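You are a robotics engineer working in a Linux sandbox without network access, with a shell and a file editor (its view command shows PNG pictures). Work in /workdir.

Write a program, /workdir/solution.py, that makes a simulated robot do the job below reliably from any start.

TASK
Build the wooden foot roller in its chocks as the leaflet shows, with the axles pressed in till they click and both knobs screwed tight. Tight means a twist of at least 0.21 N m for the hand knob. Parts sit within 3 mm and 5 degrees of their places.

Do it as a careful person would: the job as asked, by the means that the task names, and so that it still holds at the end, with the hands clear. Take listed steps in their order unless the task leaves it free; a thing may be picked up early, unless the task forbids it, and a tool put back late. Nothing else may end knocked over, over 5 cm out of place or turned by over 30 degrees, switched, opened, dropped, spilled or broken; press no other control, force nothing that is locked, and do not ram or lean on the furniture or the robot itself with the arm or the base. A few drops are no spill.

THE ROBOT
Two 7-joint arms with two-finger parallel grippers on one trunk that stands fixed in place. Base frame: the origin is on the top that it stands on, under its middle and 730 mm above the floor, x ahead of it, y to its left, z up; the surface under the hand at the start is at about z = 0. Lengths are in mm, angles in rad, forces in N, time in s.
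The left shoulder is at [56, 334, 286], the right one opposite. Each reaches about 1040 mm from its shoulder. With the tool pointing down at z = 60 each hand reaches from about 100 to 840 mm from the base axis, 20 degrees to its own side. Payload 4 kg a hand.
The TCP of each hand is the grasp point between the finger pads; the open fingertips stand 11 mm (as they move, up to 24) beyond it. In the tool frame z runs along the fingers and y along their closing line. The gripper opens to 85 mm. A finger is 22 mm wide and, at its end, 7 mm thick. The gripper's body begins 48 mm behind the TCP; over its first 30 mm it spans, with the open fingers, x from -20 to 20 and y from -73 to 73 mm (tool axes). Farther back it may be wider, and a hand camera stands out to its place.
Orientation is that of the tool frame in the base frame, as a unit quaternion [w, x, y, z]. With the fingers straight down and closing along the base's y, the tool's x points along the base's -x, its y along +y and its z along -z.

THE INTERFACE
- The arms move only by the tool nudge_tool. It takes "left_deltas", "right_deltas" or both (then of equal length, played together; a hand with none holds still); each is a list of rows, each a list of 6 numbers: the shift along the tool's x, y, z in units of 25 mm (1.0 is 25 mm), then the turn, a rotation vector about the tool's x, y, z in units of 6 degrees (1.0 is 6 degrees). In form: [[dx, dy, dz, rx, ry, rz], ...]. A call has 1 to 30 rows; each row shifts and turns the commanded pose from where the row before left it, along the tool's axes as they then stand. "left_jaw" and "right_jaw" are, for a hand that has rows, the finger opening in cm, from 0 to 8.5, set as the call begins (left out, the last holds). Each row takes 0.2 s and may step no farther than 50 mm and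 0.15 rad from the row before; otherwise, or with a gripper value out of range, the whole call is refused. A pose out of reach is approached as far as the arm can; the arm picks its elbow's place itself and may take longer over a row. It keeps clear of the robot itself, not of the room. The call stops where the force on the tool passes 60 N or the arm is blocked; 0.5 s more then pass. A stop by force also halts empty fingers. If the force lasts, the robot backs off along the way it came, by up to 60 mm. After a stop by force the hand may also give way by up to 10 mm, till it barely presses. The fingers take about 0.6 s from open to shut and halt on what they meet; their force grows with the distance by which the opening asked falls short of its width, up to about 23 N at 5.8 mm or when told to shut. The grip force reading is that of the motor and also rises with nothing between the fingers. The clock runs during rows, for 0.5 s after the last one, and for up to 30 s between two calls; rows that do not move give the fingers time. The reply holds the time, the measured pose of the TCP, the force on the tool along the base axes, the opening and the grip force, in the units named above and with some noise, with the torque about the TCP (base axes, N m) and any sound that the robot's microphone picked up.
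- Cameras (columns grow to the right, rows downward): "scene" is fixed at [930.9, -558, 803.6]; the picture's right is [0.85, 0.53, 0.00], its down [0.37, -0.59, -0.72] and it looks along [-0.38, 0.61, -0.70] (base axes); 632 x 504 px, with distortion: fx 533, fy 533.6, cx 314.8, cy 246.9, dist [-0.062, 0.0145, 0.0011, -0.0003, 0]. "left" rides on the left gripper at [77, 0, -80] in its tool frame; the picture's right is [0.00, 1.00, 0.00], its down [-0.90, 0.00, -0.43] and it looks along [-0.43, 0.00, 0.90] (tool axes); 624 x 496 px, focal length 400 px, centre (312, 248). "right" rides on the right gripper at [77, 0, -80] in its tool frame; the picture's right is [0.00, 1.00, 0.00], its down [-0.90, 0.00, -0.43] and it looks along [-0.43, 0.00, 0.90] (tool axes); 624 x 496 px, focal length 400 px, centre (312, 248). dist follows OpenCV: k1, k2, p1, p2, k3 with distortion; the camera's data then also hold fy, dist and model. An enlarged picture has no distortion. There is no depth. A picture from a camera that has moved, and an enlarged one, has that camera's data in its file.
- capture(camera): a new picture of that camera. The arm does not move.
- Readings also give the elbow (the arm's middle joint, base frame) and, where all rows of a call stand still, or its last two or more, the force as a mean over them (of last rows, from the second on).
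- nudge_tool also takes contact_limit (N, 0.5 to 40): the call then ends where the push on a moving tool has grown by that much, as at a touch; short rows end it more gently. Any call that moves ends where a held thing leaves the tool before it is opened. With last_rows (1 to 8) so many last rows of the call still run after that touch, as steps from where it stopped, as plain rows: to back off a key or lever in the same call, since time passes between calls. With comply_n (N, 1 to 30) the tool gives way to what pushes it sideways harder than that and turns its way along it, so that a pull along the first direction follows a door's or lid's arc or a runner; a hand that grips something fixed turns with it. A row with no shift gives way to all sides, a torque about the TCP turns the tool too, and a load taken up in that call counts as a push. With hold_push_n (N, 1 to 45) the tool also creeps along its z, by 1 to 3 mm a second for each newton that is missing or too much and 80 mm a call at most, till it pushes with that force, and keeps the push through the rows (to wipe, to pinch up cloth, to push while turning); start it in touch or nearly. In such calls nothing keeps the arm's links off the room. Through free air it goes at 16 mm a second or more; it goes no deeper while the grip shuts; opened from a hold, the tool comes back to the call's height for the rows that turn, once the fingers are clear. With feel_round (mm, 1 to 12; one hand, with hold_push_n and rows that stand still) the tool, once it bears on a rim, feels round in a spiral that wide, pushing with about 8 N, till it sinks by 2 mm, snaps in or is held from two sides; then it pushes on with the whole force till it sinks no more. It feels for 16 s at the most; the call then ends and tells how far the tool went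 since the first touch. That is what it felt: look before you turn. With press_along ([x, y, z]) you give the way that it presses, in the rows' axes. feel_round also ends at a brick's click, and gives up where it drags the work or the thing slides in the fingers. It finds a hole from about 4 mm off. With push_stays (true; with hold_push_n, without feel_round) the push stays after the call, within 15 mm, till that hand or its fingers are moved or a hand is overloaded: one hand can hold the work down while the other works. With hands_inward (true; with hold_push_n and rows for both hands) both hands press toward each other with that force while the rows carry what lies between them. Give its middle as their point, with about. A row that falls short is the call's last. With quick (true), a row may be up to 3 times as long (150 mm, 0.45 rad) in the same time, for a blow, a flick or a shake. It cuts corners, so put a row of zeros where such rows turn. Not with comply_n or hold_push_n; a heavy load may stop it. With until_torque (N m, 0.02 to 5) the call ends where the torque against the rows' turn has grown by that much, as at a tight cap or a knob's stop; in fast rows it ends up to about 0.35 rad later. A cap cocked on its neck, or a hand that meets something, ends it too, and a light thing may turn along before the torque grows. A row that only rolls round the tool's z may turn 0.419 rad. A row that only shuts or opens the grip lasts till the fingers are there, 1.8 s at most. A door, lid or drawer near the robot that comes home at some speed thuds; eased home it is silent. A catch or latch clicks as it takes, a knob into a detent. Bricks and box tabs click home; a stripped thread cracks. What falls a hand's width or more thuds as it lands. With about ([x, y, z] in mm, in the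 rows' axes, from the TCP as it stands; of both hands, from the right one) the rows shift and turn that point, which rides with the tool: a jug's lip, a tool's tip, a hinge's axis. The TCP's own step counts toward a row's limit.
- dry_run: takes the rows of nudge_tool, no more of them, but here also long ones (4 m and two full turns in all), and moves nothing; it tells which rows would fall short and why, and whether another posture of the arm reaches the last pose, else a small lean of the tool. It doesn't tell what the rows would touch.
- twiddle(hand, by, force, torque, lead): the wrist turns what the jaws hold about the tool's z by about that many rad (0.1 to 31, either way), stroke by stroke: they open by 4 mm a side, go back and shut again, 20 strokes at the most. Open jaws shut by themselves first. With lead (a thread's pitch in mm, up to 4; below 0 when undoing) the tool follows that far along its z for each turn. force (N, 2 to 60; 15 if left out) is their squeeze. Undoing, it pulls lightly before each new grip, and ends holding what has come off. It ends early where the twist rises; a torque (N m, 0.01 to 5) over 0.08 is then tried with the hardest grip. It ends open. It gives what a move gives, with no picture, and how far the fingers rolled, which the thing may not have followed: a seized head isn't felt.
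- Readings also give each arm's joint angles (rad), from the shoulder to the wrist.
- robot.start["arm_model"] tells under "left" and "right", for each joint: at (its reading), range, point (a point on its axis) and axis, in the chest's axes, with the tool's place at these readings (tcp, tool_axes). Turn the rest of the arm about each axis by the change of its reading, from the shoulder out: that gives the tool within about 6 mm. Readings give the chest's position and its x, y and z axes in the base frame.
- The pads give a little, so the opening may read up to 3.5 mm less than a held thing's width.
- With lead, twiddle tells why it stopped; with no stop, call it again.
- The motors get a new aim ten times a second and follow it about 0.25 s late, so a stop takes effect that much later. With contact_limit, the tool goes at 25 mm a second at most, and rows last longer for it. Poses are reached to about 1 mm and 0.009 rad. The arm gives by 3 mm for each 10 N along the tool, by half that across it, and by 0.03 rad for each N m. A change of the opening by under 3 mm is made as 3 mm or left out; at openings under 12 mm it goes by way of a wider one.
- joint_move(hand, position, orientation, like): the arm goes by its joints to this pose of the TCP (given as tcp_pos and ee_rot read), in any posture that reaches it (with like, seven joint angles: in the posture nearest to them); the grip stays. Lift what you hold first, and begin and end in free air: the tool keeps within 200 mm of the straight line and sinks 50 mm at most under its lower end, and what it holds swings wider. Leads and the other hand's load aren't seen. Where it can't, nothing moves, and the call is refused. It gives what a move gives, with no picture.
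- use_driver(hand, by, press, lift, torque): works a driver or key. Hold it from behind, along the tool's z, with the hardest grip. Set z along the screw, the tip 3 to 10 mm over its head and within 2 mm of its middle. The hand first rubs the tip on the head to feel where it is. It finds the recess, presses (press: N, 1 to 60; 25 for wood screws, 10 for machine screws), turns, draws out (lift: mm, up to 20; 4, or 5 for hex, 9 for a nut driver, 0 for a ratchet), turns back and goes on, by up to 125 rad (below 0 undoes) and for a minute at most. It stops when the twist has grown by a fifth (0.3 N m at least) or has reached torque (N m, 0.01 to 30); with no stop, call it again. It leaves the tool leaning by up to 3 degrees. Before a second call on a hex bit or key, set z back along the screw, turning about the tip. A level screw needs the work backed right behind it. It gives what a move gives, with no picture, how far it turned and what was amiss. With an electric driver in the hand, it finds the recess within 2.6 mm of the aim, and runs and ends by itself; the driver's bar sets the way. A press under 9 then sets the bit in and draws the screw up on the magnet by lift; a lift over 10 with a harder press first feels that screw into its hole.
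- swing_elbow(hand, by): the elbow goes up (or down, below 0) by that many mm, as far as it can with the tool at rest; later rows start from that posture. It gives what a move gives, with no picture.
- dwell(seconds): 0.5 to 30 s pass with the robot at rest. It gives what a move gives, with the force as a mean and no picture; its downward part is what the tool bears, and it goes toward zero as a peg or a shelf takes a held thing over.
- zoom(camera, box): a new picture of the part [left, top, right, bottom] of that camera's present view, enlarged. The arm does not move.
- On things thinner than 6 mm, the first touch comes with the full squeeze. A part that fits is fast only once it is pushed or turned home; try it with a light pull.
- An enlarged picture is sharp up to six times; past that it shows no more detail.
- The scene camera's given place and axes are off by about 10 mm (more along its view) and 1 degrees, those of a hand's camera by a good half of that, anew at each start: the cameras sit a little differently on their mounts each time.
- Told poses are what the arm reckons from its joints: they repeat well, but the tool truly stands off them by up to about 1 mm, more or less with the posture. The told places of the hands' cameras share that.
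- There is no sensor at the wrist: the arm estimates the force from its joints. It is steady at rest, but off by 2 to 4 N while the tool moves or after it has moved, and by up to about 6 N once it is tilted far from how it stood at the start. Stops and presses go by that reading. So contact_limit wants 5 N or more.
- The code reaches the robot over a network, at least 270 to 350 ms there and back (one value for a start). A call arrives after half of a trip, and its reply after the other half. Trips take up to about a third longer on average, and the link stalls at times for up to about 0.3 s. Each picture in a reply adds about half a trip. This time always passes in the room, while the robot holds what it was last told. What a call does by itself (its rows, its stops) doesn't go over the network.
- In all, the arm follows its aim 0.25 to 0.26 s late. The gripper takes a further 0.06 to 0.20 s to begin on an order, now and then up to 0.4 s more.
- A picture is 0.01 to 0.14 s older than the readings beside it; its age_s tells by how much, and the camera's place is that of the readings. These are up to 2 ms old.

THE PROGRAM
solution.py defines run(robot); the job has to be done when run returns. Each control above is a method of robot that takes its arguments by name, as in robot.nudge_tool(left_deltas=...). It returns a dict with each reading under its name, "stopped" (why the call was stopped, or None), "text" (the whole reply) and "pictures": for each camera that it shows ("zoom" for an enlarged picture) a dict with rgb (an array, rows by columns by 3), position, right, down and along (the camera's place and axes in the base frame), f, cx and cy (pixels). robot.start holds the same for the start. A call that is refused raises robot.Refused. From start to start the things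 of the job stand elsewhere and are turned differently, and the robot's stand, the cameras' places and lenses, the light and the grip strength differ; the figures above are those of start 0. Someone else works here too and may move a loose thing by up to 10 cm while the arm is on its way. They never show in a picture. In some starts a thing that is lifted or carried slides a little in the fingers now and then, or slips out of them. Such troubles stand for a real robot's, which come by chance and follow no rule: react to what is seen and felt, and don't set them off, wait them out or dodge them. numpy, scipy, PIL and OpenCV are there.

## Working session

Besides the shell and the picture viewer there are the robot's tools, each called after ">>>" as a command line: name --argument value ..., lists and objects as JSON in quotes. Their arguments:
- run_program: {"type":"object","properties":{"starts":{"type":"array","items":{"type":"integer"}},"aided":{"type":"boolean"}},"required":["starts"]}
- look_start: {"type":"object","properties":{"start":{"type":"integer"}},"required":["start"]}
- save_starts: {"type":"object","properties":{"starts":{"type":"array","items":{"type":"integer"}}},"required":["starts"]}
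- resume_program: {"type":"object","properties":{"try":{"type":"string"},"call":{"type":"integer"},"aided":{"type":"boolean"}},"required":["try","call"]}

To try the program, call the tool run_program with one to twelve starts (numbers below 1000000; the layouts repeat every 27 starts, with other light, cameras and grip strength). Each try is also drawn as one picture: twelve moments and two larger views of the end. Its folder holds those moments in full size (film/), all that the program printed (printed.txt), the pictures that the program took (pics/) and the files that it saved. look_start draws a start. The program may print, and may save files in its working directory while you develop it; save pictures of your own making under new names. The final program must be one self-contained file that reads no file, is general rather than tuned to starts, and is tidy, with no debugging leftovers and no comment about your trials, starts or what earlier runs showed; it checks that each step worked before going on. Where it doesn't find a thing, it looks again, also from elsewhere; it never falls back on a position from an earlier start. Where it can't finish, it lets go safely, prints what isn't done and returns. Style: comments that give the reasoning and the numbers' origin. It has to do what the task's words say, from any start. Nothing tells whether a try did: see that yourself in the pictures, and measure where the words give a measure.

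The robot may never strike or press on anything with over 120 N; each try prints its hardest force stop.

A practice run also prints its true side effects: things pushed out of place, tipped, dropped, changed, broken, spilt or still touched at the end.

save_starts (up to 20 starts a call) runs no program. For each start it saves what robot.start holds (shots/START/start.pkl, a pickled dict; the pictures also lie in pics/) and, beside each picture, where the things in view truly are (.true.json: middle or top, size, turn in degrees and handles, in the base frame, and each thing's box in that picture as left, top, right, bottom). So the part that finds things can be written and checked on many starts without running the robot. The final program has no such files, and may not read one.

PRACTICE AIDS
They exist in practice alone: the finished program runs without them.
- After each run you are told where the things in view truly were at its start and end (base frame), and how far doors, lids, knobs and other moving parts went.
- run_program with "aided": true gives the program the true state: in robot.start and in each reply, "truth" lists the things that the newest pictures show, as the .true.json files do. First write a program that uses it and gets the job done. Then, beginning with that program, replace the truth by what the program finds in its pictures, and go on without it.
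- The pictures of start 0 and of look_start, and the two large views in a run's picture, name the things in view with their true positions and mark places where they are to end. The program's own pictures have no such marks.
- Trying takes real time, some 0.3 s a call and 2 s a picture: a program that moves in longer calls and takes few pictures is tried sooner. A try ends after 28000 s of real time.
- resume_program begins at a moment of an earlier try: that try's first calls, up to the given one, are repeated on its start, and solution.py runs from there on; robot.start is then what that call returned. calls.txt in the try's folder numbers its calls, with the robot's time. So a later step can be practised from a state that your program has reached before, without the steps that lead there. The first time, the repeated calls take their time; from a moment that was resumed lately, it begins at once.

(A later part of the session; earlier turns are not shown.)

```bash
cd /workdir; cat src/40_room.py; cat dev/log.py dev/main.py dev/ed.py; cat dev/mkr.sh
```

```text
# ---------------------------------------------------------------------------
# Room for the hand
# ---------------------------------------------------------------------------

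@functools.lru_cache(maxsize=None)
def hand_balls(gap):
    """The hand's outside as balls (x, y, z, radius) in its tool frame, too close for an axle to pass between."""
    def slab(*spans):
        return list(itertools.product(*(np.linspace(a, b, int(np.ceil((b - a) / 7)) + 1) for a, b in spans)))

    points = slab((-20, 20), (-38, 38), (-PALM, -PALM))
    points += slab((-53, 65), (-16, 16), (-78, -78)) + list(40 * unit(np.arange(0, 360, 10)) - [0, 0, 80])   # the body
    points += slab((65, 95), (-45, 45), (-78, -78)) + slab((95, 95), (-45, 45), (-110, -85))                 # the camera
    for corners in finger_hulls(gap):
        edges = corners.reshape(-1, 2, 3)
        for a, b in zip(edges, np.roll(edges, 1, 0)):
            for ends in np.linspace(a, b, int(np.linalg.norm(a[0] - b[0]) / 6) + 2):
                points += list(np.linspace(*ends, 5))
    wrist = [(0, 0, z, 46) for z in range(-125, -340, -20)]
    return np.r_[np.c_[points, np.zeros(len(points))], wrist]


def crowding(base, blocks, pos, yaw, tilt, jaw):
    """A cost for how near the hand comes to things in this pose, and so on its way down to it; infinite if too near.

    Behind the mat lie things that aren't surveyed (the leaflet stands there), so the hand had better stay over it.
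    """
    balls = hand_balls(jaw)
    points, radii = pos + balls[:, :3] @ tool_axes(yaw, tilt).T, balls[:, 3]
    near = [block for block in blocks if block.beside(pos) < 125 + 4 * abs(tilt)]
    room = min([(points[:, 2] - radii)[balls[:, 2] < -45].min() - MAT_TOP]
               + [(block.distance(points) - radii).min() for block in near])
    behind = (radii - base.local(points)[1]).max() - MAT_SIZE[1] / 2
    return np.inf if room < 3 or behind > 90 else 3 * max(15 - room, 0) + 0.3 * max(behind, 0)


def hidden(blocks, point, pos, yaw, tilt):
    """Whether something stands between a point and the camera of a hand in this pose."""
    line = np.linspace(point, pos + tool_axes(yaw, tilt) @ CAMERA_POS, 20)
    return any(block.distance(line).min() < 6 for block in blocks if block.top > point[2] and block.beside(point) < 100)


class Grip:
    """A way for an arm to take a part: the tool's yaw and tilt, and how far along its axis from its middle.

    `turn` is how far the tool then tilts on before it sets the part down; `flaw` adds to the grip's cost.
    """

    def __init__(self, arm, part, yaw, tilt, along, turn=0, flaw=0.0):
        self.arm, self.part, self.yaw, self.tilt, self.along, self.turn = arm, part, float(yaw), tilt, along, turn
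        self.by_ends = part.lying and abs(part.axis @ unit(yaw)) < 0.5
        self.width = part.length if self.by_ends else 2 * part.radius
        # A lying part is measured less well than a bore, but an axle may lie where there is little room.
        self.jaw = self.width + (16 if not part.lying else 12 if part.kind == "axle" else 22)
        self.sink = 2.5 if part.lying and part.kind == "axle" else 0.0   # so thin a thing needs the fingertips right down
        self.cost = self.flaw = flaw

    def place(self, ground):
        """The TCP's place, raised as far as the fingertips need to stay 3 mm off the ground; None if the pads then miss."""
        part, rot = self.part, tool_axes(self.yaw, self.tilt)
        handle = part.middle + self.along * part.axis
        if part.lying:
            handle[2] = ground.underside(part, self.along) + part.radius
        pos = handle - GRIP_DEPTH * rot[:, 2]
        sweep = np.linspace(-1, 1, 9) * (self.jaw / 2 + 7)
        tips = pos + np.array([(x, y, fingertip(self.width)) for x in (-11, 11) for y in sweep]) @ rot.T
        lift = max(0.0, (ground.height(tips, 2) - tips[:, 2]).max() + 3.2)
        # The pads must come about to the equator of a lying round side, and 10 mm down an upright one or an end face.
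        limit = handle[2] + (part.radius - 10 if self.by_ends else part.radius / 3 - 3.5) if part.lying else part.top[2] - 10
        return pos + lift * UP if tips[:, 2].min() + lift - self.sink <= limit else None


def yaws_at(arm, angle, period):
    """The yaws in the range of this arm's last joint that differ from an angle by whole periods."""
    return [yaw for yaw in angle + period * np.arange(-8, 9) if -15 < arm.side * yaw < 280]


def upright_grips(arm, part, tilts):
    """Grips on an upright part: with the whole length of the pads, so that it may slide a little, or with half of it.

    An axle is taken deeper still, just under the palm, which then presses it home.
    """
    depths = {"axle": [PALM + GRIP_DEPTH - 3], "knob": [13]}.get(part.kind, [28, 14])
    return [Grip(arm, part, yaw, tilt, part.length / 2 - depth, flaw=depths[0] - depth)
            for depth in depths for yaw in arm.side * np.arange(30, 271, 10) for tilt in tilts]


def turning_grips(arm, part):
    """Leaning grips that turn a part by 90 degrees; the camera or the wrist must clear the mat before and after.

    A lying part is stood up so, and a knob that is upside down is laid on its side.
    """
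    grips = []
    for tilt in (45, 55, -30):
        if not part.lying:
            yaws = arm.side * np.arange(30, 271, 20)
        else:   # the end that the hand leans to comes up
            yaws = yaws_at(arm, bearing(part.axis) + 180 * (tilt < 0), 360 if part.kind in ONE_WAY_UP else 180)
        # A knob is too short to be held by its middle: the corner of a leaning fingertip is 13.5 mm lower.
        along = 4.5 * (1 if part.lying else -1) if part.kind == "knob" else 0.0
        grips += [Grip(arm, part, yaw, tilt, along, -90 * np.sign(tilt)) for yaw in yaws]
    return grips


def pinches(arm, part, tilts):
    """Grips from above on a lying part: across it anywhere along its length, or by its end faces."""
    holds = [(0, along) for along in range(-50, 51, 10) if abs(along) <= part.length / 2 - 10] + [(90, 0)] * (part.length < 60)
    return [Grip(arm, part, yaw, tilt, along) for angle, along in holds for tilt in tilts
            for yaw in yaws_at(arm, bearing(part.axis) + angle, 180)]


# ---- development only: logging wrapper ----
import pickle
from PIL import Image
_LOG=open('log.txt','w')
def log(*a): _LOG.write(" ".join(map(str,a))+"\n"); _LOG.flush()
_call=Arm.call
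def _c(self,control,**k):
    _call(self,control,**k); L=self.reply; h=self.hand
    import inspect
    fr=[f.function for f in inspect.stack(0)[1:7] if f.function not in('move','call','run','_c','<module>','_run_code','_run_module_as_main')][:3]
    extra=[l.replace('the force on the tool changed by as much as was asked','TOUCH').split('; the commanded pose')[0][:300] for l in L['text'].split('\n') if l and not l.startswith(('left_','right_','chest','time')) and 'allow' not in l]
    o={a:b for a,b in k.items() if not a.endswith('deltas') and a not in('hand','like','orientation','position')}
    log(f"{L['time']:.1f} {h[0]} {'<'.join(fr)} {control if control!='nudge_tool' else ''} {o or ''} -> {self.pos.round(1).tolist()} y{wrap(bearing(self.rot[:,1])-90):.1f} F{L[h+'_ft_force']} gap {L[h+'_finger_gap']} {extra or ''}")
Arm.call=_c
_N=[0]
class _Rob:
    def __init__(s,r): s._r=r; s.start=r.start if 'arm_model' in r.start and 'left' in (r.start.get('pictures') or {}) else {**r.start,**{k:v for k,v in pickle.load(open('/workdir/shots/0/start.pkl','rb')).items() if k in('arm_model','pictures')}}; s.Refused=r.Refused; s.truth=r.start.get('truth'); s.pic=None
    def __getattr__(s,n):
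        f=getattr(s._r,n)
        def g(**k):
            r=f(**k)
            if r.get('truth') is not None: s.truth=r['truth']
            if r.get('pictures'): s.pic=list(r['pictures'].values())[0]
            return r
        return g
_look=Arm.look
def _l(self,*a,**k):
    v=_look(self,*a,**k); p=self.robot.pic; _N[0]+=1; name=f'v{_N[0]:03d}'
    import inspect
    tag=inspect.stack(0)[1].function
    Image.fromarray(p['rgb']).save(name+'.png')
    d={k:x for k,x in p.items() if k!='rgb'}
    d.update(state={k:x for k,x in self.reply.items() if k not in('pictures','text','arm_model')},truth=self.robot.truth,hand=self.hand,fix=self.fix.copy(),tag=tag,
             rail=None if self.rail is None else (self.rail.middle,self.rail.angle))
    pickle.dump(d,open(name+'.pkl','wb')); log('   PIC',name,tag,'off',(v.tool_pos-self.pos).round(2)); v.name=name; v.truth=self.robot.truth
    return v
Arm.look=_l
def scene(robot,P,name,w=60):
    sc=robot.start['pictures'].get('scene') or robot.capture(camera='scene')['pictures']['scene']
    q=np.array(P)-sc['position']; d=q@sc['along']
    u,v=q@sc['right']/d*sc['f']+sc['cx'],q@sc['down']/d*sc['f']+sc['cy']
    r=robot.zoom(camera='scene',box=[int(b) for b in(max(u-w,0),max(v-w*.8,0),min(u+w,630),min(v+w*.8,500))])
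    Image.fromarray(r['pictures']['zoom']['rgb']).save(name+'.png'); return r.get('truth')

_run=run
_print=print
def print(*a): _print(*a); log('PRINT',*a)
def _wrap(name,show):
    f=getattr(Job,name)
    def g(self,*a,**k):
        r=f(self,*a,**k); log('##',name,show(self,r,*a)); return r
    setattr(Job,name,g)
_pp=lambda p:f"{p.kind}{p.middle.round(1).tolist()}{'' if p.upright else p.axis.round(2).tolist()}"
_wrap('survey',lambda s,r,*a:f"{[_pp(p) for p in s.parts]} stand {s.stand and (s.stand.middle.round(1),s.stand.angle)} top {s.top and (s.top.middle.round(1),s.top.angle)} missing {dict(s.missing())}")
_wrap('choose',lambda s,r,*a:r and f"{r[0].arm.hand} {_pp(r[0].part)} cost {r[0].cost:.0f} yaw {r[0].yaw} {r[1]}")
_wrap('sight',lambda s,r,p:_pp(p))
_wrap('take',lambda s,r,g:f"{r} {g.arm.hand} yaw {g.yaw:.0f} tilt {g.tilt} turn {g.turn} along {g.along} ends {g.by_ends} cost {g.cost:.0f} load {s.arm.load and s.arm.load.middle.round(1)}")
_wrap('is_down',lambda s,r,*a:f'{r} {s.arm.pos[2]-fingertip(0):.1f}')
_th=Job.tap_home
def _t2(self,target,depth,end):
    arm=self.arm; t=arm.touches; H=[]; kind=arm.load.kind
    def t3(*a):
        r=t(*a); H.append(f'{arm.pos[2]-target[2]:.0f}'+'~'*(not r)); return r
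    arm.touches=t3
    try: return _th(self,target,depth,end)
    finally: del arm.touches; log('## taps',kind,*H,(arm.pos-target).round(1)[:2])
Job.tap_home=_t2
_wrap('twist',lambda s,r:r)
_wrap('put_down',lambda s,r,*a:_pp(s.parts[-1]))
def run(robot):
    _run(_Rob(robot))
def sub(path,old,new,count=1):
    s=open(path).read(); assert old in s,(path,old[:60]); open(path,'w').write(s.replace(old,new,count))
def between(path,a,b,new):
    s=open(path).read(); i=s.index(a); j=s.index(b,i) if b else len(s); open(path,'w').write(s[:i]+new+s[j:])
H,V,P,A,R,J=[f'/workdir/src/{n}.py' for n in('00_head','10_view','20_parts','30_arm','40_room','50_job')]
# mkr.sh RUN steps_done "PLAN" [seed] [extra files] -> dev build that resumes
cd /workdir; sed "s/__PLAN__/$3/; s/default_rng(int(/default_rng(${4:-0}+int(/" dev/inject.py > tmp/inj.py; sed "s/__RUN__/$1/; s/__DONE__/$2/" dev/resume.py > tmp/res.py; ./build.sh dev/log.py dev/main.py tmp/inj.py tmp/res.py "${@:5}"
```

```bash
cd /workdir; cat src/20_parts.py
```

```text
# ---------------------------------------------------------------------------
# The loose parts
# ---------------------------------------------------------------------------

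class Part:
    """A round part: its kind, its middle and its axis, which points to the end that belongs on top."""

    def __init__(self, kind, middle, axis=UP):
        self.kind, self.middle, self.axis = kind, np.array(middle, float), axis
        self.radius, self.length = SIZES[kind]

    @property
    def upright(self):
        return self.axis[2] > 0.5

    @property
    def lying(self):
        return abs(self.axis[2]) < 0.5

    @property
    def top(self):
        return self.middle + UP * (self.radius if self.lying else self.length / 2)

    def extent(self, way):
        """How far it reaches from its middle in this direction."""
        return abs(self.axis @ way) * self.length / 2 + np.linalg.norm(np.cross(self.axis, way)) * self.radius

    def spine(self):
        """Points along its axis, from end to end."""
        return self.middle + np.linspace(-0.5, 0.5, 13)[:, None] * self.length * self.axis


class Block:
    """Something solid: a level rectangle, widened all round by a radius and filled up to its top."""

    def __init__(self, place, size=(0.0, 0.0), radius=0.0):
        self.place, self.size, self.radius, self.top = place, size, radius, place.middle[2]

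    @staticmethod
    def of(part):
        if part.lying:
            return Block(Rail(part.top, bearing(part.axis)), (part.length, 2 * part.radius))
        return Block(Rail(part.top, 0), radius=part.radius)

    def beside(self, points):
        along, ahead = np.abs(self.place.local(points))
        return np.hypot(np.maximum(along - self.size[0] / 2, 0), np.maximum(ahead - self.size[1] / 2, 0)) - self.radius

    def distance(self, points):
        return np.hypot(np.maximum(self.beside(points), 0), np.maximum(points[..., 2] - self.top, 0))

    def corners(self):
        return self.place.corners(np.add(self.size, 2 * self.radius + 2), MAT_TOP, self.top)


class Ground:
    """What a loose part may rest on: the table, the mat round the base rail, and the flat-topped bars on it."""

    def __init__(self, base, bars):
        self.base, self.bars = base, bars
        self.levels = sorted({0.0, MAT_TOP} | {bar.top for bar in bars})

    def height(self, points, margin=0.0):
        mat = MAT_TOP * self.base.covers(points, MAT_SIZE, 5)
        return np.max([mat] + [bar.top * (bar.beside(points) <= margin) for bar in self.bars], 0)

    def is_near(self, point):
        """Whether a part may have got there from the mat. The table ends 43 mm ahead of it."""
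        return self.base.covers(point, MAT_SIZE, 100) and self.base.local(point)[1] < MAT_SIZE[1] / 2 + 45

    def is_flat_under(self, part):
        """Whether a lying part lies level, and doesn't lean on an edge."""
        return np.ptp(self.height(part.spine(), part.radius / 4)) == 0

    def underside(self, part, along):
        """The height of a lying part's underside at a place along it: it bridges the pair of points that bear it highest."""
        heights, places = self.height(part.spine()), np.linspace(-0.5, 0.5, 13) * part.length
        slopes = [((heights[j] - heights[i]) / (places[j] - places[i]), i) for i in range(6) for j in range(7, 13)]
        slope, i = max(slopes, key=lambda line: heights[line[1]] - line[0] * places[line[1]])
        return max(heights[i] + slope * (along - places[i]), self.height(part.middle + along * part.axis))


def rim(view, bore):
    """The radius at which most spokes from a bore cross an edge, and how strong that edge is."""
    steps = np.arange(6.5, 21, 0.25)
    profile = np.log(view.sample(bore + unit(np.arange(0, 360, 10))[:, None] * steps[:, None], view.rgb) + 8)
    slope = 4 * np.linalg.norm(ndimage.gaussian_filter1d(profile, 2.5, axis=1, order=1, mode="nearest"), axis=2)
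    strength = np.percentile(ndimage.maximum_filter1d(slope, 7, axis=1), 45, axis=0) * (steps >= 8.5)
    return steps[strength.argmax()], strength.max()


def bores(view):
    """The tops of upright rollers and spacers, as (kind, a point on the line of sight).

    All are measured at the height of a roller's top, where a spacer's 10 mm rim looks like 11 to 13.
    A hole in a rail has no rim. The limits lie between the figures measured for each kind.
    """
    found = []
    for spot in dark_spots(view, view.plan(MAT_TOP + SIZES["ribbed"][1]), 0.3):
        bore, radius, share = fit_circle(view, spot, BORE_RADIUS)
        if share < 0.85 or not 3.5 < radius < 5.8 or not view.sees(bore + 9 * unit(np.arange(0, 360, 45))).all():
            continue
        red, green, blue = np.median(view.sample(bore + 7.8 * unit(np.arange(0, 360, 15)), view.rgb), 0) + 6
        edge, strength = rim(view, bore)
        if strength < 0.1 or not 10.4 < edge < 18.5 or green > 1.05 * red or blue < 0.5 * green:
            continue
        if np.log(red / green) + 0.5 * np.log(red / view.light) > 0.58 and red > 1.4 * green:
            kind = "waisted"
        elif green < 1.35 * view.light:
            kind = "studded"
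        else:
            kind = "ribbed" if edge > 14.5 else "spacer"
        found.append((kind, bore))
    return found


def painted(view, blocks, grid):
    """Which points of a grid the picture shows covered by these blocks."""
    mask = np.zeros(view.red.shape, np.uint8)
    for corners in (block.corners() for block in blocks):
        if ((corners - view.pos) @ view.rot[:, 2]).min() > 20:
            cv2.fillConvexPoly(mask, cv2.convexHull(np.clip(view.pixel(corners), -1e4, 1e4).astype(np.int32)), 255)
    return view.sample(grid, mask) > 127


def likeness(view, ground, grid, kind):
    """How like this kind's colour each point of a grid is, from 0 to 1. The limits lie between measured colours."""
    red, green, blue = np.moveaxis(cv2.GaussianBlur(view.sample(grid, view.rgb), (0, 0), 0.8) + 6, -1, 0)
    if kind == "waisted":
        like = (red > 1.6 * green) & (blue > 0.6 * green)
    elif kind == "studded":
        like = (red > 1.03 * green) & (red < 1.75 * green) & (blue > 0.62 * green) & (red < 1.05 * view.light)
    elif kind == "knob":
        like = (red < 1.1 * green) & (red > 0.85 * green) & (green < 1.5 * view.light)
    elif kind == "axle":
        like = (red < 1.13 * green) & (red > 0.88 * green) & (blue > 0.89 * green) & (blue > 0.9 * view.light)
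    else:   # bare wood is told well from the mat, and from the duller table; before a bar it counts as a half
        under = view.drop(grid, MAT_TOP)
        on_mat, table = (ground.base.covers(under, MAT_SIZE, margin) for margin in (-6, 36))
        table &= ~on_mat & view.sees(grid) & (red > green)
        like = (red > 0.95 * green) & (red < 1.6 * green) & (blue > 0.4 * green) & (red > 0.8 * view.light)
        beside = np.clip(((red - blue) / np.median((red - blue)[table]) - 1.05) / 0.3, 0, 1) if table.any() else 0.5
        like = like * np.where(painted(view, ground.bars, grid), 0.5, np.where(on_mat, 1.0, beside))
    return (like * view.sees(grid)).astype(np.float32)


def black_spots(view, ground):
    """The knobs, as points at half their height: blots of their size that are dark, and neither green nor brown."""
    grid = view.plan(MAT_TOP + SIZES["knob"][1] / 2, 2.0)
    black = likeness(view, ground, grid, "knob") > 0
    reach = ndimage.distance_transform_edt(ndimage.binary_closing(black)) * 2.0
    found = []
    for ij in peaks(cv2.GaussianBlur(reach, (0, 0), 2), 8.0, 13):
        round_it = grid[ij] + max(30, 1.5 * reach[ij]) * unit(np.arange(0, 360, 15))
        still_black = ndimage.map_coordinates(black, ((round_it - grid[0, 0])[:, :2] / 2).T, order=0)
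        if reach[ij] < 27 and still_black.mean() < 0.2 and view.sees(round_it).mean() > 0.7:
            found.append(("knob", grid[ij]))
    return found


def agreed_parts(views, ground, sightings, tolerance):
    """Upright parts that two views or more show at the same place, from (view, kind, point on the line of sight).

    The point is a part's top, or a knob's middle; its height follows from what the part stands on.
    """
    parts, sightings = [], list(sightings)
    while sightings:
        best = [], None, None
        for (view, kind, point), floor in itertools.product(sightings, ground.levels):
            length = SIZES[kind][1]
            z = floor + (length / 2 if kind == "knob" else length)
            place = view.drop(point, z)
            if ground.height(place) == floor:
                near = [s for s in sightings if SIZES[s[1]] == SIZES[kind] and level(s[0].drop(s[2], z) - place) < tolerance]
                if len(near) > len(best[0]):
                    best = near, z, floor + length / 2
        near, z, half = best
        if len(near) < 2:
            break
        sightings = [s for s in sightings if not any(s is used for used in near)]
        kinds, place = [kind for _, kind, _ in near], np.median([v.drop(p, z) for v, _, p in near], 0)
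        # A real part shows in every view that looks steeply down on it; a lying roller's end fools only a few.
        steep = sum(v.sees(place + 9 * unit(np.arange(0, 360, 45))).all() and level(v.pos - place) < 0.75 * (v.pos[2] - z)
                    for v in views)
        if len(near) >= min(0.75 * steep, 5) and all(level(place - part.middle) > 20 for part in parts):
            parts.append(Part(max(kinds, key=kinds.count), at_height(place, half)))
    return parts


def upright_parts(views, ground):
    """The loose rollers and spacers that stand, and the knobs however they rest; not what sits on an axle or a rod."""
    parts = (agreed_parts(views, ground, [(v, *found) for v in views for found in bores(v)], 3.5)
             + agreed_parts(views, ground, [(v, *found) for v in views for found in black_spots(v, ground)], 7.0))
    return [part for part in parts if ground.is_near(part.middle)
            and all(level(part.middle - ground.base.point(place)) > 10 for place in TOP_PLACES)]


def fit_outline(views, corners, middle, reach=6.0):
    """Shifts and turns a convex thing on the mat, given by its corners, till its outline lies where the green ends.

    Gives the shift, the turn about `middle`, and the share of the outline in view that fits within 1 mm.
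    """
    shift, turn, share = np.zeros(3), 0.0, 0.0
    top = corners[:, 2].max()
    for slack in (reach, reach, 3.0, 2.0, 1.5):
        placed = Rotation.from_euler("z", turn, degrees=True).apply(corners - middle) + middle + shift
        terms, misses, in_view = [], [], 0
        for view in views:
            hull = cv2.convexHull(view.drop(placed, top)[:, :2].astype(np.float32))[:, 0].astype(float)
            sides = np.roll(hull, -1, 0) - hull
            run = np.r_[0, np.cumsum(np.linalg.norm(sides, axis=1))]
            at = np.arange(0.5, run[-1], 1.5)
            side = np.searchsorted(run, at) - 1
            way = sides[side] / np.diff(run)[side, None]
            points = np.c_[hull[side] + way * (at - run[side])[:, None], np.full(len(at), top)]
            outward = np.c_[way[:, 1], -way[:, 0], np.zeros(len(at))]
            steps = np.arange(-slack - 2, slack + 2.01, 0.1)
            line = points[:, None] + outward[:, None] * steps[:, None]
            profile, seen = view.sample(line, view.green), view.sees(line[:, [0, -1]]).all(1)
            slope = ndimage.gaussian_filter1d(np.clip(profile, -0.1, 0.3), 6, axis=1, order=1, mode="nearest")
            good = seen & (profile[:, 0] < GREEN) & (profile[:, -1] > GREEN)
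            lever = np.cross(points - middle - shift, outward)[:, 2]
            terms.append(np.c_[outward[:, :2], np.radians(lever)][good])
            misses.append(steps[slope.argmax(1)][good])
            in_view += seen.sum()
        terms, misses = np.concatenate(terms), np.concatenate(misses)
        if len(misses) < 12:
            return shift, turn, 0.0
        # The fourth unknown lets the whole outline swell, as blur makes it; the last rows keep unseen ways at rest.
        terms = np.r_[np.c_[terms, np.ones(len(terms))], np.diag([0.3, 0.3, 0.3, 2.0])]
        misses, weight = np.r_[misses, np.zeros(4)], np.ones(len(terms))
        for _ in range(10):
            fit = np.linalg.lstsq(terms * weight[:, None], misses * weight, rcond=None)[0]
            weight[:-4] = 1 / np.sqrt(1 + ((misses - terms @ fit)[:-4] / 0.5) ** 2)
        shift[:2] += fit[:2]
        turn += fit[2]
        share = np.sum(np.abs(misses - terms @ fit)[:-4] < 1.0) / in_view
    return shift, turn, float(share)


def bar_kernel(length, width, angle, step):
    """A level rectangle as weights that sum to one, on a grid of this step."""
    half = int(np.hypot(length, width) / 2 / step) + 1
    x, y = np.mgrid[-half:half + 1, -half:half + 1] * step
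    along, across = x * unit(angle)[0] + y * unit(angle)[1], y * unit(angle)[0] - x * unit(angle)[1]
    weights = np.clip((length / 2 - np.abs(along)) / step + 0.5, 0, 1) * np.clip((width / 2 - np.abs(across)) / step + 0.5, 0, 1)
    return (weights / weights.sum()).astype(np.float32), along


def bar_mean(image, length, width, angle, step):
    return cv2.filter2D(image.astype(np.float32), -1, bar_kernel(length, width, angle, step)[0], borderType=cv2.BORDER_CONSTANT)


def mat_grid(base, z, step, margin=0.0):
    """A level grid over the mat, square to the base frame."""
    corners = base.corners(MAT_SIZE, z, z)
    x, y = np.meshgrid(*(np.arange(a - margin, b + margin, step) for a, b in zip(corners.min(0)[:2], corners.max(0)[:2])),
                       indexing="ij")
    return np.dstack([x, y, np.full_like(x, z)])


def wood_map(views, grid):
    """The share of the views that show bright wood at each point of a grid."""
    seen = np.array([v.sees(grid) for v in views])
    wood = np.array([(v.sample(grid, v.green) < GREEN / 2) & (v.sample(grid, v.red) > 1.1 * v.light) for v in views])
    return (wood & seen).sum(0) / np.maximum(seen.sum(0), 1)


def find_bar(views, base, size, top, others):
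    """The wooden bar of this size on the mat, away from the chocks and from other bars (each a place and a size)."""
    step = 3.0
    grid = mat_grid(base, top, step)
    wood = wood_map(views, grid) * base.covers(grid, MAT_SIZE, -3)
    for place, extent in [(base, CHOCKS_SIZE)] + others:
        wood[place.covers(grid, extent)] = 0
    best = 0.0, None
    for angle in np.arange(0, 180, 3.0):
        inside, wider = (bar_mean(wood, size[0] + extra, size[1] + extra, angle, step) for extra in (0, 30))
        score = inside - 0.5 * (wider * (size[0] + 30) * (size[1] + 30) / (size[0] * size[1]) - inside)
        ij = np.unravel_index(score.argmax(), score.shape)
        if score[ij] > best[0]:
            best = score[ij], Rail(grid[ij], angle)
    return refine_bar(views, best[1], size) if best[0] > 0.6 else None


def refine_bar(views, bar, size):
    """The bar's place from its outline, or None if it isn't where it was thought to be."""
    shift, turn, share = fit_outline(views, bar.corners(size, MAT_TOP, bar.middle[2]), bar.middle)
    return Rail(bar.middle + shift, bar.angle + turn) if share > 0.3 else None


def sight_upright(view, part):
    """An upright roller or spacer as a close picture shows it, within 12 mm of where it is thought to be; else None."""
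    for spot in dark_spots(view, patch(part.top, 22)):
        bore, radius, share = fit_circle(view, spot, BORE_RADIUS)
        if level(bore - part.top) < 12 and share > 0.75 and abs(radius - BORE_RADIUS) < 0.8:
            return Part(part.kind, at_height(bore, part.middle[2]))
    return None


def ribs(shade, angle, step):
    """How purely (0 to 1) and how strongly a lying ribbed roller's outline holds stripes that end at its sides."""
    window, along = bar_kernel(SIZES["ribbed"][1], 26, angle, step)
    ripple = shade - bar_mean(shade, RIB_PITCH, step, angle, step)
    tone = sum(cv2.filter2D(ripple, -1, (window * wave(2 * np.pi * along / RIB_PITCH)).astype(np.float32)) ** 2
               for wave in (np.cos, np.sin))
    beside = np.minimum(*(ndimage.shift(tone, s * 32 / step * unit(angle + 90)[:2], order=1) for s in (-1, 1)))
    return np.sqrt(2 * np.maximum(tone - beside, 0) / (cv2.filter2D(ripple ** 2, -1, window) + 0.015 ** 2)), np.sqrt(tone)


def lying_spots(view, ground, kind, blocks, near=None):
    """Parts of this kind that lie on their side, as (score, part), best first, leaving out what the blocks cover.

    Without `near` the whole picture is searched coarsely, else 30 mm round that point finely.
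    """
    radius, length = SIZES[kind]
    width = 5.0 if kind == "axle" else 2 * radius   # an axle's flanks mirror what it lies on
    if near is None:
        step, turn = 1.5, min(10, 500 / length)
        grid = view.plan(MAT_TOP + radius, step, 250)
    else:
        step, turn = 1.0, min(3, 150 / length)
        grid = patch(near, length / 2 + 60)
    seen = view.sees(grid)
    free = seen & ~painted(view, blocks, grid)
    like = likeness(view, ground, grid, kind) * free
    shade = np.log(view.sample(grid, view.red) + 8)
    maybe = np.maximum(like, ~seen)
    angles, scores, tones = np.arange(0, 180, turn), [], []
    for angle in angles:
        inside = bar_mean(like, length, width, angle, step)
        share = width * length / ((width + 14) * (length + 14))
        scores.append(inside - (bar_mean(maybe, length + 14, width + 14, angle, step) - share * inside) / (1 - share))
        if kind == "axle":   # the pale edge of a sheet runs on beyond the ends
            scores[-1] -= 3 * bar_mean(maybe, 1.4 * length, width, angle, step) - 3 * inside / 1.4
        if kind == "ribbed":
            tones.append(np.multiply(ribs(shade, angle, step), bar_mean(free, length, width, angle, step) > 0.8))
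    if kind == "ribbed":   # before wood only its ribs show it, strongest over its middle; the bars' edges mimic them
        purity, strength = np.moveaxis(tones, 1, 0)
        strongest = ndimage.maximum_filter(strength.max(0), int(40 / step)) + 1e-6
        scores = np.maximum(scores, purity * strength / strongest - 0.15 * painted(view, ground.bars, grid))
    best, best_angle = np.max(scores, 0), angles[np.argmax(scores, 0)]
    found = []
    for ij in peaks(best, 0.5, int(30 / step)):
        middle = view.drop(grid[ij], ground.height(grid[ij]) + radius)
        if ground.is_near(middle) and (near is None or level(middle - near) < 30):
            found.append((float(best[ij]), Part(kind, middle, unit(best_angle[ij]))))
    return found


def lying_parts(views, ground, kind, blocks, count, doubted):
    """Up to so many lying parts of this kind: those on which most views agree best.

    Far behind the mat the leaflet's drawings may mimic them, so such places count less, as do those tried in vain.
    """
    spots = [spot for view in views for spot in lying_spots(view, ground, kind, blocks)]

    def support(part):
        return sum(score - 0.45 for score, other in spots
                   if level(other.middle - part.middle) < 14 and abs(other.axis @ part.axis) > 0.9)

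    def merit(spot):
        score, part = spot
        doubts = sum(level(place - part.middle) < 25 for place in doubted) + 2 * (not ground.base.covers(part.middle, MAT_SIZE, 50))
        return (score + support(part)) / 2 ** doubts

    parts = []
    for _, part in sorted(spots, key=merit, reverse=True):
        if support(part) > 0.15 and all(Block.of(other).beside(part.middle) > 0.8 * part.radius for other in parts):
            parts.append(part)
    return parts[:count]


def pointed(view, ground, part):
    """A lying axle or knob with its axis turned to its top: its outline ends abruptly at the other, flat end."""
    along, across = np.mgrid[-8:8.1:0.25, -part.radius - 3:part.radius + 3.1:0.25]
    ends = []
    for way in (part.axis, -part.axis):
        grid = part.middle + (along[..., None] - part.length / 2) * way + across[..., None] * np.cross(UP, way)
        rise = ndimage.gaussian_filter1d(likeness(view, ground, grid, part.kind).sum(1), 3, order=1, mode="nearest")
        ends.append((rise.max(), along[rise.argmax(), 0], way))
    _, shift, way = max(ends, key=lambda end: end[0])
    return Part(part.kind, part.middle + shift * way, way)


def sight_lying(view, ground, part, blocks):
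    """A lying part as a picture from straight above shows it, as (score, part); else (0, None)."""
    spots = lying_spots(view, ground, part.kind, blocks, part.middle)
    if not spots:
        return 0.0, None
    score, seen = spots[0]
    if part.kind in ONE_WAY_UP:
        return score, pointed(view, ground, seen)
    return score, Part(part.kind, seen.middle, seen.axis * np.copysign(1, seen.axis @ part.axis))


def sight_knob(view, ground, part):
    """A knob from straight above: a rectangle if it lies, else a disc, with a black middle if it is upside down."""
    step, floor = 0.5, ground.height(part.middle)
    grid = patch(at_height(part.middle, floor + part.length - 3), 50, step)   # at the height of its dome's rim
    spokes = np.hypot(*np.mgrid[-46:47, -46:47]) * step
    disc, ring = spokes < 15.5, (spokes >= 15.5) & (spokes < 22.5)
    score = cv2.filter2D(likeness(view, ground, grid, "knob"), -1, (disc / disc.sum() - ring / ring.sum()).astype(np.float32))
    ij = np.unravel_index(score.argmax(), score.shape)
    as_lying, lying = sight_lying(view, ground, part, [])
    if score[ij] < max(as_lying, 0.6):
        return lying
    core, face = (np.median(view.sample(grid[ij] + r * unit(np.arange(0, 360, 30)), view.red)) for r in (2, 9))
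    return Part("knob", at_height(grid[ij], floor + part.length / 2), UP if core > 0.6 * face else -UP)
```

```bash
cd /workdir; cat src/10_view.py; cat dev/resume.py dev/inject.py dev/e20.py; ls runs | tail -12
```

```text
# ---------------------------------------------------------------------------
# Pictures
# ---------------------------------------------------------------------------

def unit(degrees):
    """The level unit vector(s) at this bearing."""
    a = np.radians(degrees)
    return np.stack([np.cos(a), np.sin(a), np.zeros_like(a)], -1)


def bearing(v):
    return float(np.degrees(np.arctan2(v[1], v[0])))


def level(v):
    """The level length of a vector."""
    return float(np.hypot(v[0], v[1]))


def at_height(p, z):
    return np.array([p[0], p[1], z], float)


def wrap(degrees, period=360.0):
    return (degrees + period / 2) % period - period / 2


def nearest_rotation(m):
    u, _, vt = np.linalg.svd(m)
    return u @ vt


class View:
    """One picture of a hand's camera, with the camera's corrected place."""

    def __init__(self, picture, gap, fix=np.zeros(6)):
        self.rgb = np.asarray(picture["rgb"], np.float32)
        self.red = np.ascontiguousarray(self.rgb[..., 0])   # wood, paint and stain all reflect red best
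        soft = cv2.GaussianBlur(self.rgb, (0, 0), 0.8) + 6.0
        self.green = np.log(soft[..., 1] / soft[..., 0])
        mat = soft[..., 1][self.green > GREEN]
        self.light = float(np.median(mat)) if mat.size > 2000 else 105.0   # the mat's green, as a yardstick for brightness
        self.told_rot = nearest_rotation(np.array([picture[k] for k in ("right", "down", "along")], float).T)
        self.told_pos = np.array(picture["position"], float)
        self.f = float(picture["f"])
        self.centre = np.array([picture["cx"], picture["cy"]], float)
        # The camera's axes are told ten times finer than the tool's quaternion, so the tool's come from them.
        self.tool_rot = self.told_rot @ CAMERA_AXES.T
        self.tool_pos = self.told_pos - self.tool_rot @ CAMERA_POS
        self.gap = gap
        self.correct(fix)

    def correct(self, fix):
        """Applies the mount's error: a shift (mm) and a rotation vector (rad) in the camera's axes."""
        self.pos = self.told_pos + self.told_rot @ fix[:3]
        self.rot = self.told_rot @ Rotation.from_rotvec(fix[3:]).as_matrix()
        self._open = None

    def pixel(self, points):
        q = (np.asarray(points, float) - self.pos) @ self.rot
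        return q[..., :2] / np.maximum(q[..., 2:], 1.0) * self.f + self.centre

    def ray(self, pixels):
        q = (np.asarray(pixels, float) - self.centre) / self.f
        return np.concatenate([q, np.ones_like(q[..., :1])], -1) @ self.rot.T

    def drop(self, point, z):
        """Where the line of sight through a point meets the height z."""
        d = np.asarray(point, float) - self.pos
        return self.pos + d * (z - self.pos[2]) / d[..., 2:]

    def sample(self, points, image):
        uv = self.pixel(points).astype(np.float32)
        grid = uv.reshape(-1, uv.shape[-2], 2) if uv.ndim > 1 else uv.reshape(1, 1, 2)
        out = cv2.remap(image, grid, None, cv2.INTER_LINEAR, borderMode=cv2.BORDER_CONSTANT)
        return out.reshape(uv.shape[:-1] + image.shape[2:])

    def sees(self, points):
        """Whether points fall in the picture and clear of the hand's own fingers."""
        if self._open is None:
            mask = np.ones(self.red.shape, np.uint8)
            for corners in finger_hulls(self.gap):
                uv = self.pixel(self.tool_pos + corners @ self.tool_rot.T)
                cv2.fillConvexPoly(mask, cv2.convexHull(np.clip(uv, -1e4, 1e4).astype(np.int32)), 0)
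            self._open = cv2.erode(mask, np.ones((7, 7), np.uint8)).astype(np.float32)
        return self.sample(points, self._open) > 0.99

    def mm_per_pixel(self, point):
        return float(np.linalg.norm(point - self.pos)) / self.f

    def plan(self, z, step=1.0, reach=480.0):
        """The points of a level grid at the height z that covers what the picture shows near the camera."""
        h, w = self.red.shape
        rays = self.ray([[0, 0], [w, 0], [w, h], [0, h]])
        rays[:, 2] = np.minimum(rays[:, 2], -0.05)
        xy = (rays * (z - self.pos[2]) / rays[:, 2:])[:, :2].clip(-reach, reach) + self.pos[:2]
        x, y = np.meshgrid(*(np.arange(a, b + step, step) for a, b in zip(xy.min(0), xy.max(0))), indexing="ij")
        return np.dstack([x, y, np.full_like(x, z)])


def patch(centre, half, step=1.0):
    """The points of a level square grid round a point."""
    x, y = np.meshgrid(*[np.arange(-half, half + step, step)] * 2, indexing="ij")
    return np.dstack([x, y, 0 * x]) + centre


def peaks(score, least, apart):
    """The indices of a map's local maxima over a threshold, best first."""
    top = (score >= least) & (score >= ndimage.maximum_filter(score, apart))
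    return sorted(zip(*np.nonzero(top)), key=lambda ij: -score[ij])


def dark_spots(view, grid, least=0.25):
    """The points of a 1 mm grid where something the size of a bore is darker than all round it, darkest first."""
    shade = np.log(view.sample(grid, view.red) + 8.0)
    inside = cv2.GaussianBlur(shade, (0, 0), 1.6)
    outside = cv2.GaussianBlur(shade, (0, 0), 1.2)
    ring = np.stack([np.roll(outside, np.rint(7 * u[:2]).astype(int), (0, 1)) for u in unit(np.arange(0, 360, 30))])
    # The second darkest of twelve places on the ring counts, so that a rod may cross it.
    score = (np.partition(ring, 1, axis=0)[1] - inside) * view.sees(grid)
    return [grid[ij] for ij in peaks(score, least, 7)]


def fit_circle(view, centre, radius, slack=2.0, sign=1, gamma=1.0):
    """Fits a level circle to the edge round a dark spot (a bright one with sign -1).

    Gives its middle, its radius and the share of the rim that lies on it within half a pixel or 0.3 mm.
    """
    spokes = unit(np.arange(0, 360, 7.5))
    middle = np.array(centre, float)
    pixel = view.mm_per_pixel(middle)
    tolerance = max(0.3, 0.5 * pixel)
    fitted = radius
    for reach in (slack, 0.6 * slack, 0.4 * slack):
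        steps = np.arange(max(radius - reach - 1, 0.2), radius + reach + 1, 0.05)
        profile = view.sample(middle + spokes[:, None] * steps[:, None], view.red) ** gamma
        slope = sign * ndimage.gaussian_filter1d(profile, 12 * pixel + 2, axis=1, order=1, mode="nearest")
        slope[:, np.abs(steps - radius) > reach + 0.3] = -np.inf
        edge = steps[slope.argmax(1)]
        terms = np.c_[spokes[:, :2], np.ones(len(spokes))]
        weight = np.ones(len(spokes))
        for _ in range(8):
            fit = np.linalg.lstsq(terms * weight[:, None], edge * weight, rcond=None)[0]
            miss = edge - terms @ fit
            weight = 1 / (1 + (miss / tolerance) ** 2)
        middle[:2] += fit[:2]
        fitted = fit[2]
    return middle, float(fitted), float(np.mean(np.abs(miss) < tolerance))


# ---------------------------------------------------------------------------
# The rails, by their holes
# ---------------------------------------------------------------------------

class Rail:
    """The place of a rail or of the axles' stand: the middle of its top face and the bearing of its length."""

    def __init__(self, middle, angle):
        self.middle = np.array(middle, float)
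        self.angle = 90 + wrap(angle - 90, 180)   # a rail is the same both ways round; its length points left

    def point(self, along, ahead=0.0, z=None):
        p = self.middle + along * unit(self.angle) + ahead * unit(self.angle - 90)
        return p if z is None else at_height(p, z)

    def local(self, points):
        """Gives (along, ahead) of points."""
        d = np.asarray(points) - self.middle
        return d @ unit(self.angle), d @ unit(self.angle - 90)

    def covers(self, points, size, margin=0.0):
        along, ahead = self.local(points)
        return (np.abs(along) < size[0] / 2 + margin) & (np.abs(ahead) < size[1] / 2 + margin)

    def corners(self, size, low, high):
        return np.array([self.point(s * size[0] / 2, t * size[1] / 2, z) for s in (-1, 1) for t in (-1, 1) for z in (low, high)])

    @staticmethod
    def through(places, points):
        """The rail whose holes at these places along it lie nearest to the points."""
        slope, middle = np.polyfit(places, np.array(points), 1)
        way = unit(bearing(slope))
        return Rail(np.mean(points, 0) - np.mean(places) * way, bearing(slope))


def measure_hole(view, guess, radius, slack=2.0):
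    """The middle of a hole of this radius in wood near the guess, or None."""
    if not view.sees(guess + (radius + 2) * unit(np.arange(0, 360, 45))).all():
        return None
    middle, fitted, share = fit_circle(view, guess, radius, slack)
    ring = view.sample(middle + (radius + 2) * unit(np.arange(0, 360, 30)), view.red)
    core = view.sample(middle + 0.4 * radius * unit(np.arange(0, 360, 60)), view.red)
    good = share > 0.85 and abs(fitted - radius) < 0.8 and core.mean() < 0.6 * np.median(ring)
    return middle if good else None


def hole_rows(view, z, radius):
    """Rows of holes 40 mm apart at the height z, each as a list of (whole pitches from its first, middle)."""
    holes = [measure_hole(view, spot, radius) for spot in dark_spots(view, view.plan(z))]
    holes = np.array([h for h in holes if h is not None]).reshape(-1, 3)
    rows = {}
    for a, b in itertools.combinations(holes, 2):
        if abs(level(b - a) - PITCH) > 1.6:
            continue
        way = (b - a) / level(b - a)
        along, aside = (holes - a) @ way, np.cross(holes - a, way)[:, 2]
        count = np.rint(along / level(b - a))
        # The allowance grows with the distance, and takes in the outer holes' 2 mm wider pitch.
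        on = (np.abs(aside) < 1 + 0.02 * np.abs(along)) & (np.abs(along - count * level(b - a)) < 2.5 + 0.02 * np.abs(along))
        members = np.nonzero(on & (np.abs(count) < 7))[0]
        members = members[np.argsort(count[members])]
        rows[frozenset(members)] = [(int(count[i] - count[members[0]]), holes[i]) for i in members]
    return sorted(rows.values(), key=len, reverse=True)


def find_base_rail(view):
    """The rail in the chocks: just five holes in a row, and the chocks' wood beside all its four corners."""
    for row in hole_rows(view, RAIL_TOP, BASE_HOLE_RADIUS):
        if [n for n, _ in row] == [0, 1, 2, 3, 4]:
            rail = Rail.through(AXLE_PLACES, [p for _, p in row])
            corners = np.array([rail.point(s, t, 22) for s in (-137, 137) for t in (-29, 29)])
            if view.sees(corners).all() and (view.sample(corners, view.green) < GREEN / 2).all():
                return rail
    return None


def find_top_rail(view, z=RAIL_TOP):
    """The loose rail: seven holes in a row, of which the outer ones and three more must show."""
    for row in hole_rows(view, z, TOP_HOLE_RADIUS):
        if len(row) >= 5 and row[-1][0] == 6:
            return Rail.through([TOP_PLACES[n] for n, _ in row], [p for _, p in row])
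    return None


def holes_near(view, rail, places, radius):
    """A rail's holes that show within half a pitch of where they are expected, by their places along it."""
    found = {}
    for place in places:
        for spot in dark_spots(view, patch(rail.point(place), 27)):
            middle = measure_hole(view, spot, radius) if level(spot - rail.point(place)) < 19 else None
            if middle is not None:
                found[place] = middle
    return found


def empty_holes(view, stand, places):
    """Those of the stand's holes that show empty.

    The dark foot of an axle may pass for a hole, but its shaft darkens the wood round it by a quarter or more.
    """
    rings = {place: view.sample(hole + 7.5 * unit(np.arange(0, 360, 15)), view.red)
             for place, hole in holes_near(view, stand, places, STAND_HOLE_RADIUS).items()}
    return [place for place, ring in rings.items() if ring.min() > 0.83 * np.median(ring)]


def adjust_camera(views, rail, fix):
    """Solves for the camera's mounting error and the base rail's place together (a bundle adjustment).

    Gives the error, the rail, how many views showed three holes or more, and the misfit in pixels.
    """
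    sightings = []
    for view in views:
        view.correct(fix)
        holes = holes_near(view, rail, AXLE_PLACES, BASE_HOLE_RADIUS)
        if len(holes) >= 3:
            sightings.append((view, list(holes), view.pixel(np.array(list(holes.values())))))
    if not sightings:
        return fix, rail, 0, np.inf

    def misfit(x):
        guess = Rail([x[6], x[7], RAIL_TOP], x[8])
        parts = [x[:3] / 25, x[3:6] / 0.045]   # a weak pull to the told mount: five times its stated error per pixel
        for view, places, pixels in sightings:
            view.correct(x[:6])
            parts.append((view.pixel(np.array([guess.point(s) for s in places])) - pixels).ravel())
        return np.concatenate(parts)

    x = least_squares(misfit, np.r_[fix, rail.middle[:2], rail.angle], loss="soft_l1", f_scale=0.4, x_scale="jac").x
    error = float(np.sqrt(np.mean(misfit(x)[6:] ** 2)))
    return x[:6], Rail([x[6], x[7], RAIL_TOP], x[8]), len(sightings), error



# ---- development only: go on from a resumed moment
import glob
def _cal(self):
    for f in sorted(glob.glob('/workdir/runs/__RUN__/v*.pkl')):
        d=pickle.load(open(f,'rb'))
        if d['hand']==self.hand and d['rail']: self.fix=d['fix']; self.rail=Rail(*d['rail']); return
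Arm.calibrate=_cal
_ji=Job.__init__
def _j(self,robot):
    _ji(self,robot); self.open=[s for k,v in list(STEPS.items())[__DONE__:] for s in v]; self.emptied=set(STAND_PLACES)
Job.__init__=_j

# ---- development only: drops on purpose. PLAN: kind -> list of (nth carry of that kind, phase)
_PLAN=__PLAN__
_lower=Job.lower; _cnt=collections.Counter(); _rng=[None]
def _state(j,tag):
    j.robot.capture(camera='scene'); T=j.robot.truth or []
    log('STATE',tag,[(t['name'][:6],np.round(j.base.local(t['centre'])).astype(int).tolist(),round(t['centre'][2]),t['tilt']) for t in T if t['tilt']>5 or (t['name']=='axle' and 0)])
def _l2(self,place,rim,bottom):
    arm=self.arm; k=arm.load.kind; k='roller' if k in('ribbed','studded','waisted') else k; _cnt[k]+=1
    if _rng[0] is None: _rng[0]=np.random.default_rng(int(abs(self.robot.start['right_tcp_pos'][1])*10))
    rng=_rng[0]
    if _cnt[k] not in _PLAN.get(k,()): return _lower(self,place,rim,bottom)
    f=rng.uniform(-.1,1.2 if k!="rail" else .9); travel=arm.travel
    def t2(pos,yaw,*a,**kw):
        del arm.travel
        arm.rise(arm.travel_height())
        if f>=1:
            travel(pos,yaw); arm.move(jaw=arm.gap+14,rest=3,loaded=True)
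        else:
            to=at_height(pos,arm.aim[2]); p=arm.aim+max(f,0)*(to-arm.aim); arm.move(p,arm.yaw+max(f,0)*(yaw-arm.yaw)); d=level(to-p)
            arm.move(p+min(60,d)*(to-p)/d*(f>0),jaw=arm.gap+14,step=40,rest=3,loaded=True)
        arm.load=None; arm.set_jaw(0); _state(self,f'INJECT {k} f={f:.2f}'); raise Setback('injected '+k)
    arm.travel=t2
    return _lower(self,place,rim,bottom)
Job.lower=_l2

def run(robot):
    job=Job(_Rob(robot)); d=pickle.load(open('/workdir/runs/020_start64/v053.pkl','rb'))
    arm=job.arm=job.arms[1]; arm.fix=d['fix']; arm.rail=Rail(*d['rail']); arm.adopt(-90)
    home=np.array([633.,-195.4,59]); rod=arm.rail.point(-122,0,152); log('rod',rod)
    for depth in (61,28):
        def take():
            arm.travel(at_height(home,185),-90,0,36); seen=sight_upright(arm.look(),Part('spacer',home))
            arm.descend(at_height(seen.middle,106-depth+16)); arm.close_on(20)
            arm.load=Load('spacer',(seen.middle-arm.pos)@tool_axes(-90),-UP); arm.rise(arm.aim[2]+25,step=8)
            return arm.load.resting(rod,-90)[2]
        def put():
            arm.rise(arm.travel_height(),loaded=True); arm.adopt(-90)
            p=arm.load.resting(at_height(home,12),-90)[2]; arm.travel(p+15*UP,-90); arm.touches(p-10*UP); arm.release(36)
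        t=take(); out=[]
        for dx,dy in [(0,y) for y in (0,1,-1,2,-2,3,-3)]+[(x,0) for x in (1,-1,2,-2,0)]:
            o=np.array([dx,dy,0.]); arm.move(at_height(arm.aim,t[2]+8)) if out else arm.travel(t+o+8*UP,-90)
            arm.move(t+o+6*UP,rest=1); hit=not arm.move(t+o-10*UP,step=2,contact_limit=7); out.append(f"{dx},{dy}:{(arm.pos-t).round(1).tolist()}{'T' if hit else ''}")
        print(depth,*out); put(); out=[]
        for dx,dy in ((0,3),(0,-3),(2,2),(0,5),(-2,-2)):
            t=take(); o=np.array([dx,dy,0.]); arm.travel(t+o+10*UP,-90); arm.touches(t+o-20*UP); z=arm.pos[2]-t[2]; f=arm.feel_round(); out.append(f"{dx},{dy}: {z:.1f} {f} {(arm.pos-t).round(1).tolist()}")
            put()
        print(depth,*out)
020_start74
021_start64
022_start65
023_start65
024_start46
024_start66
024_start67
024_start68
024_start69
024_start70
024_start71
024_start72
```

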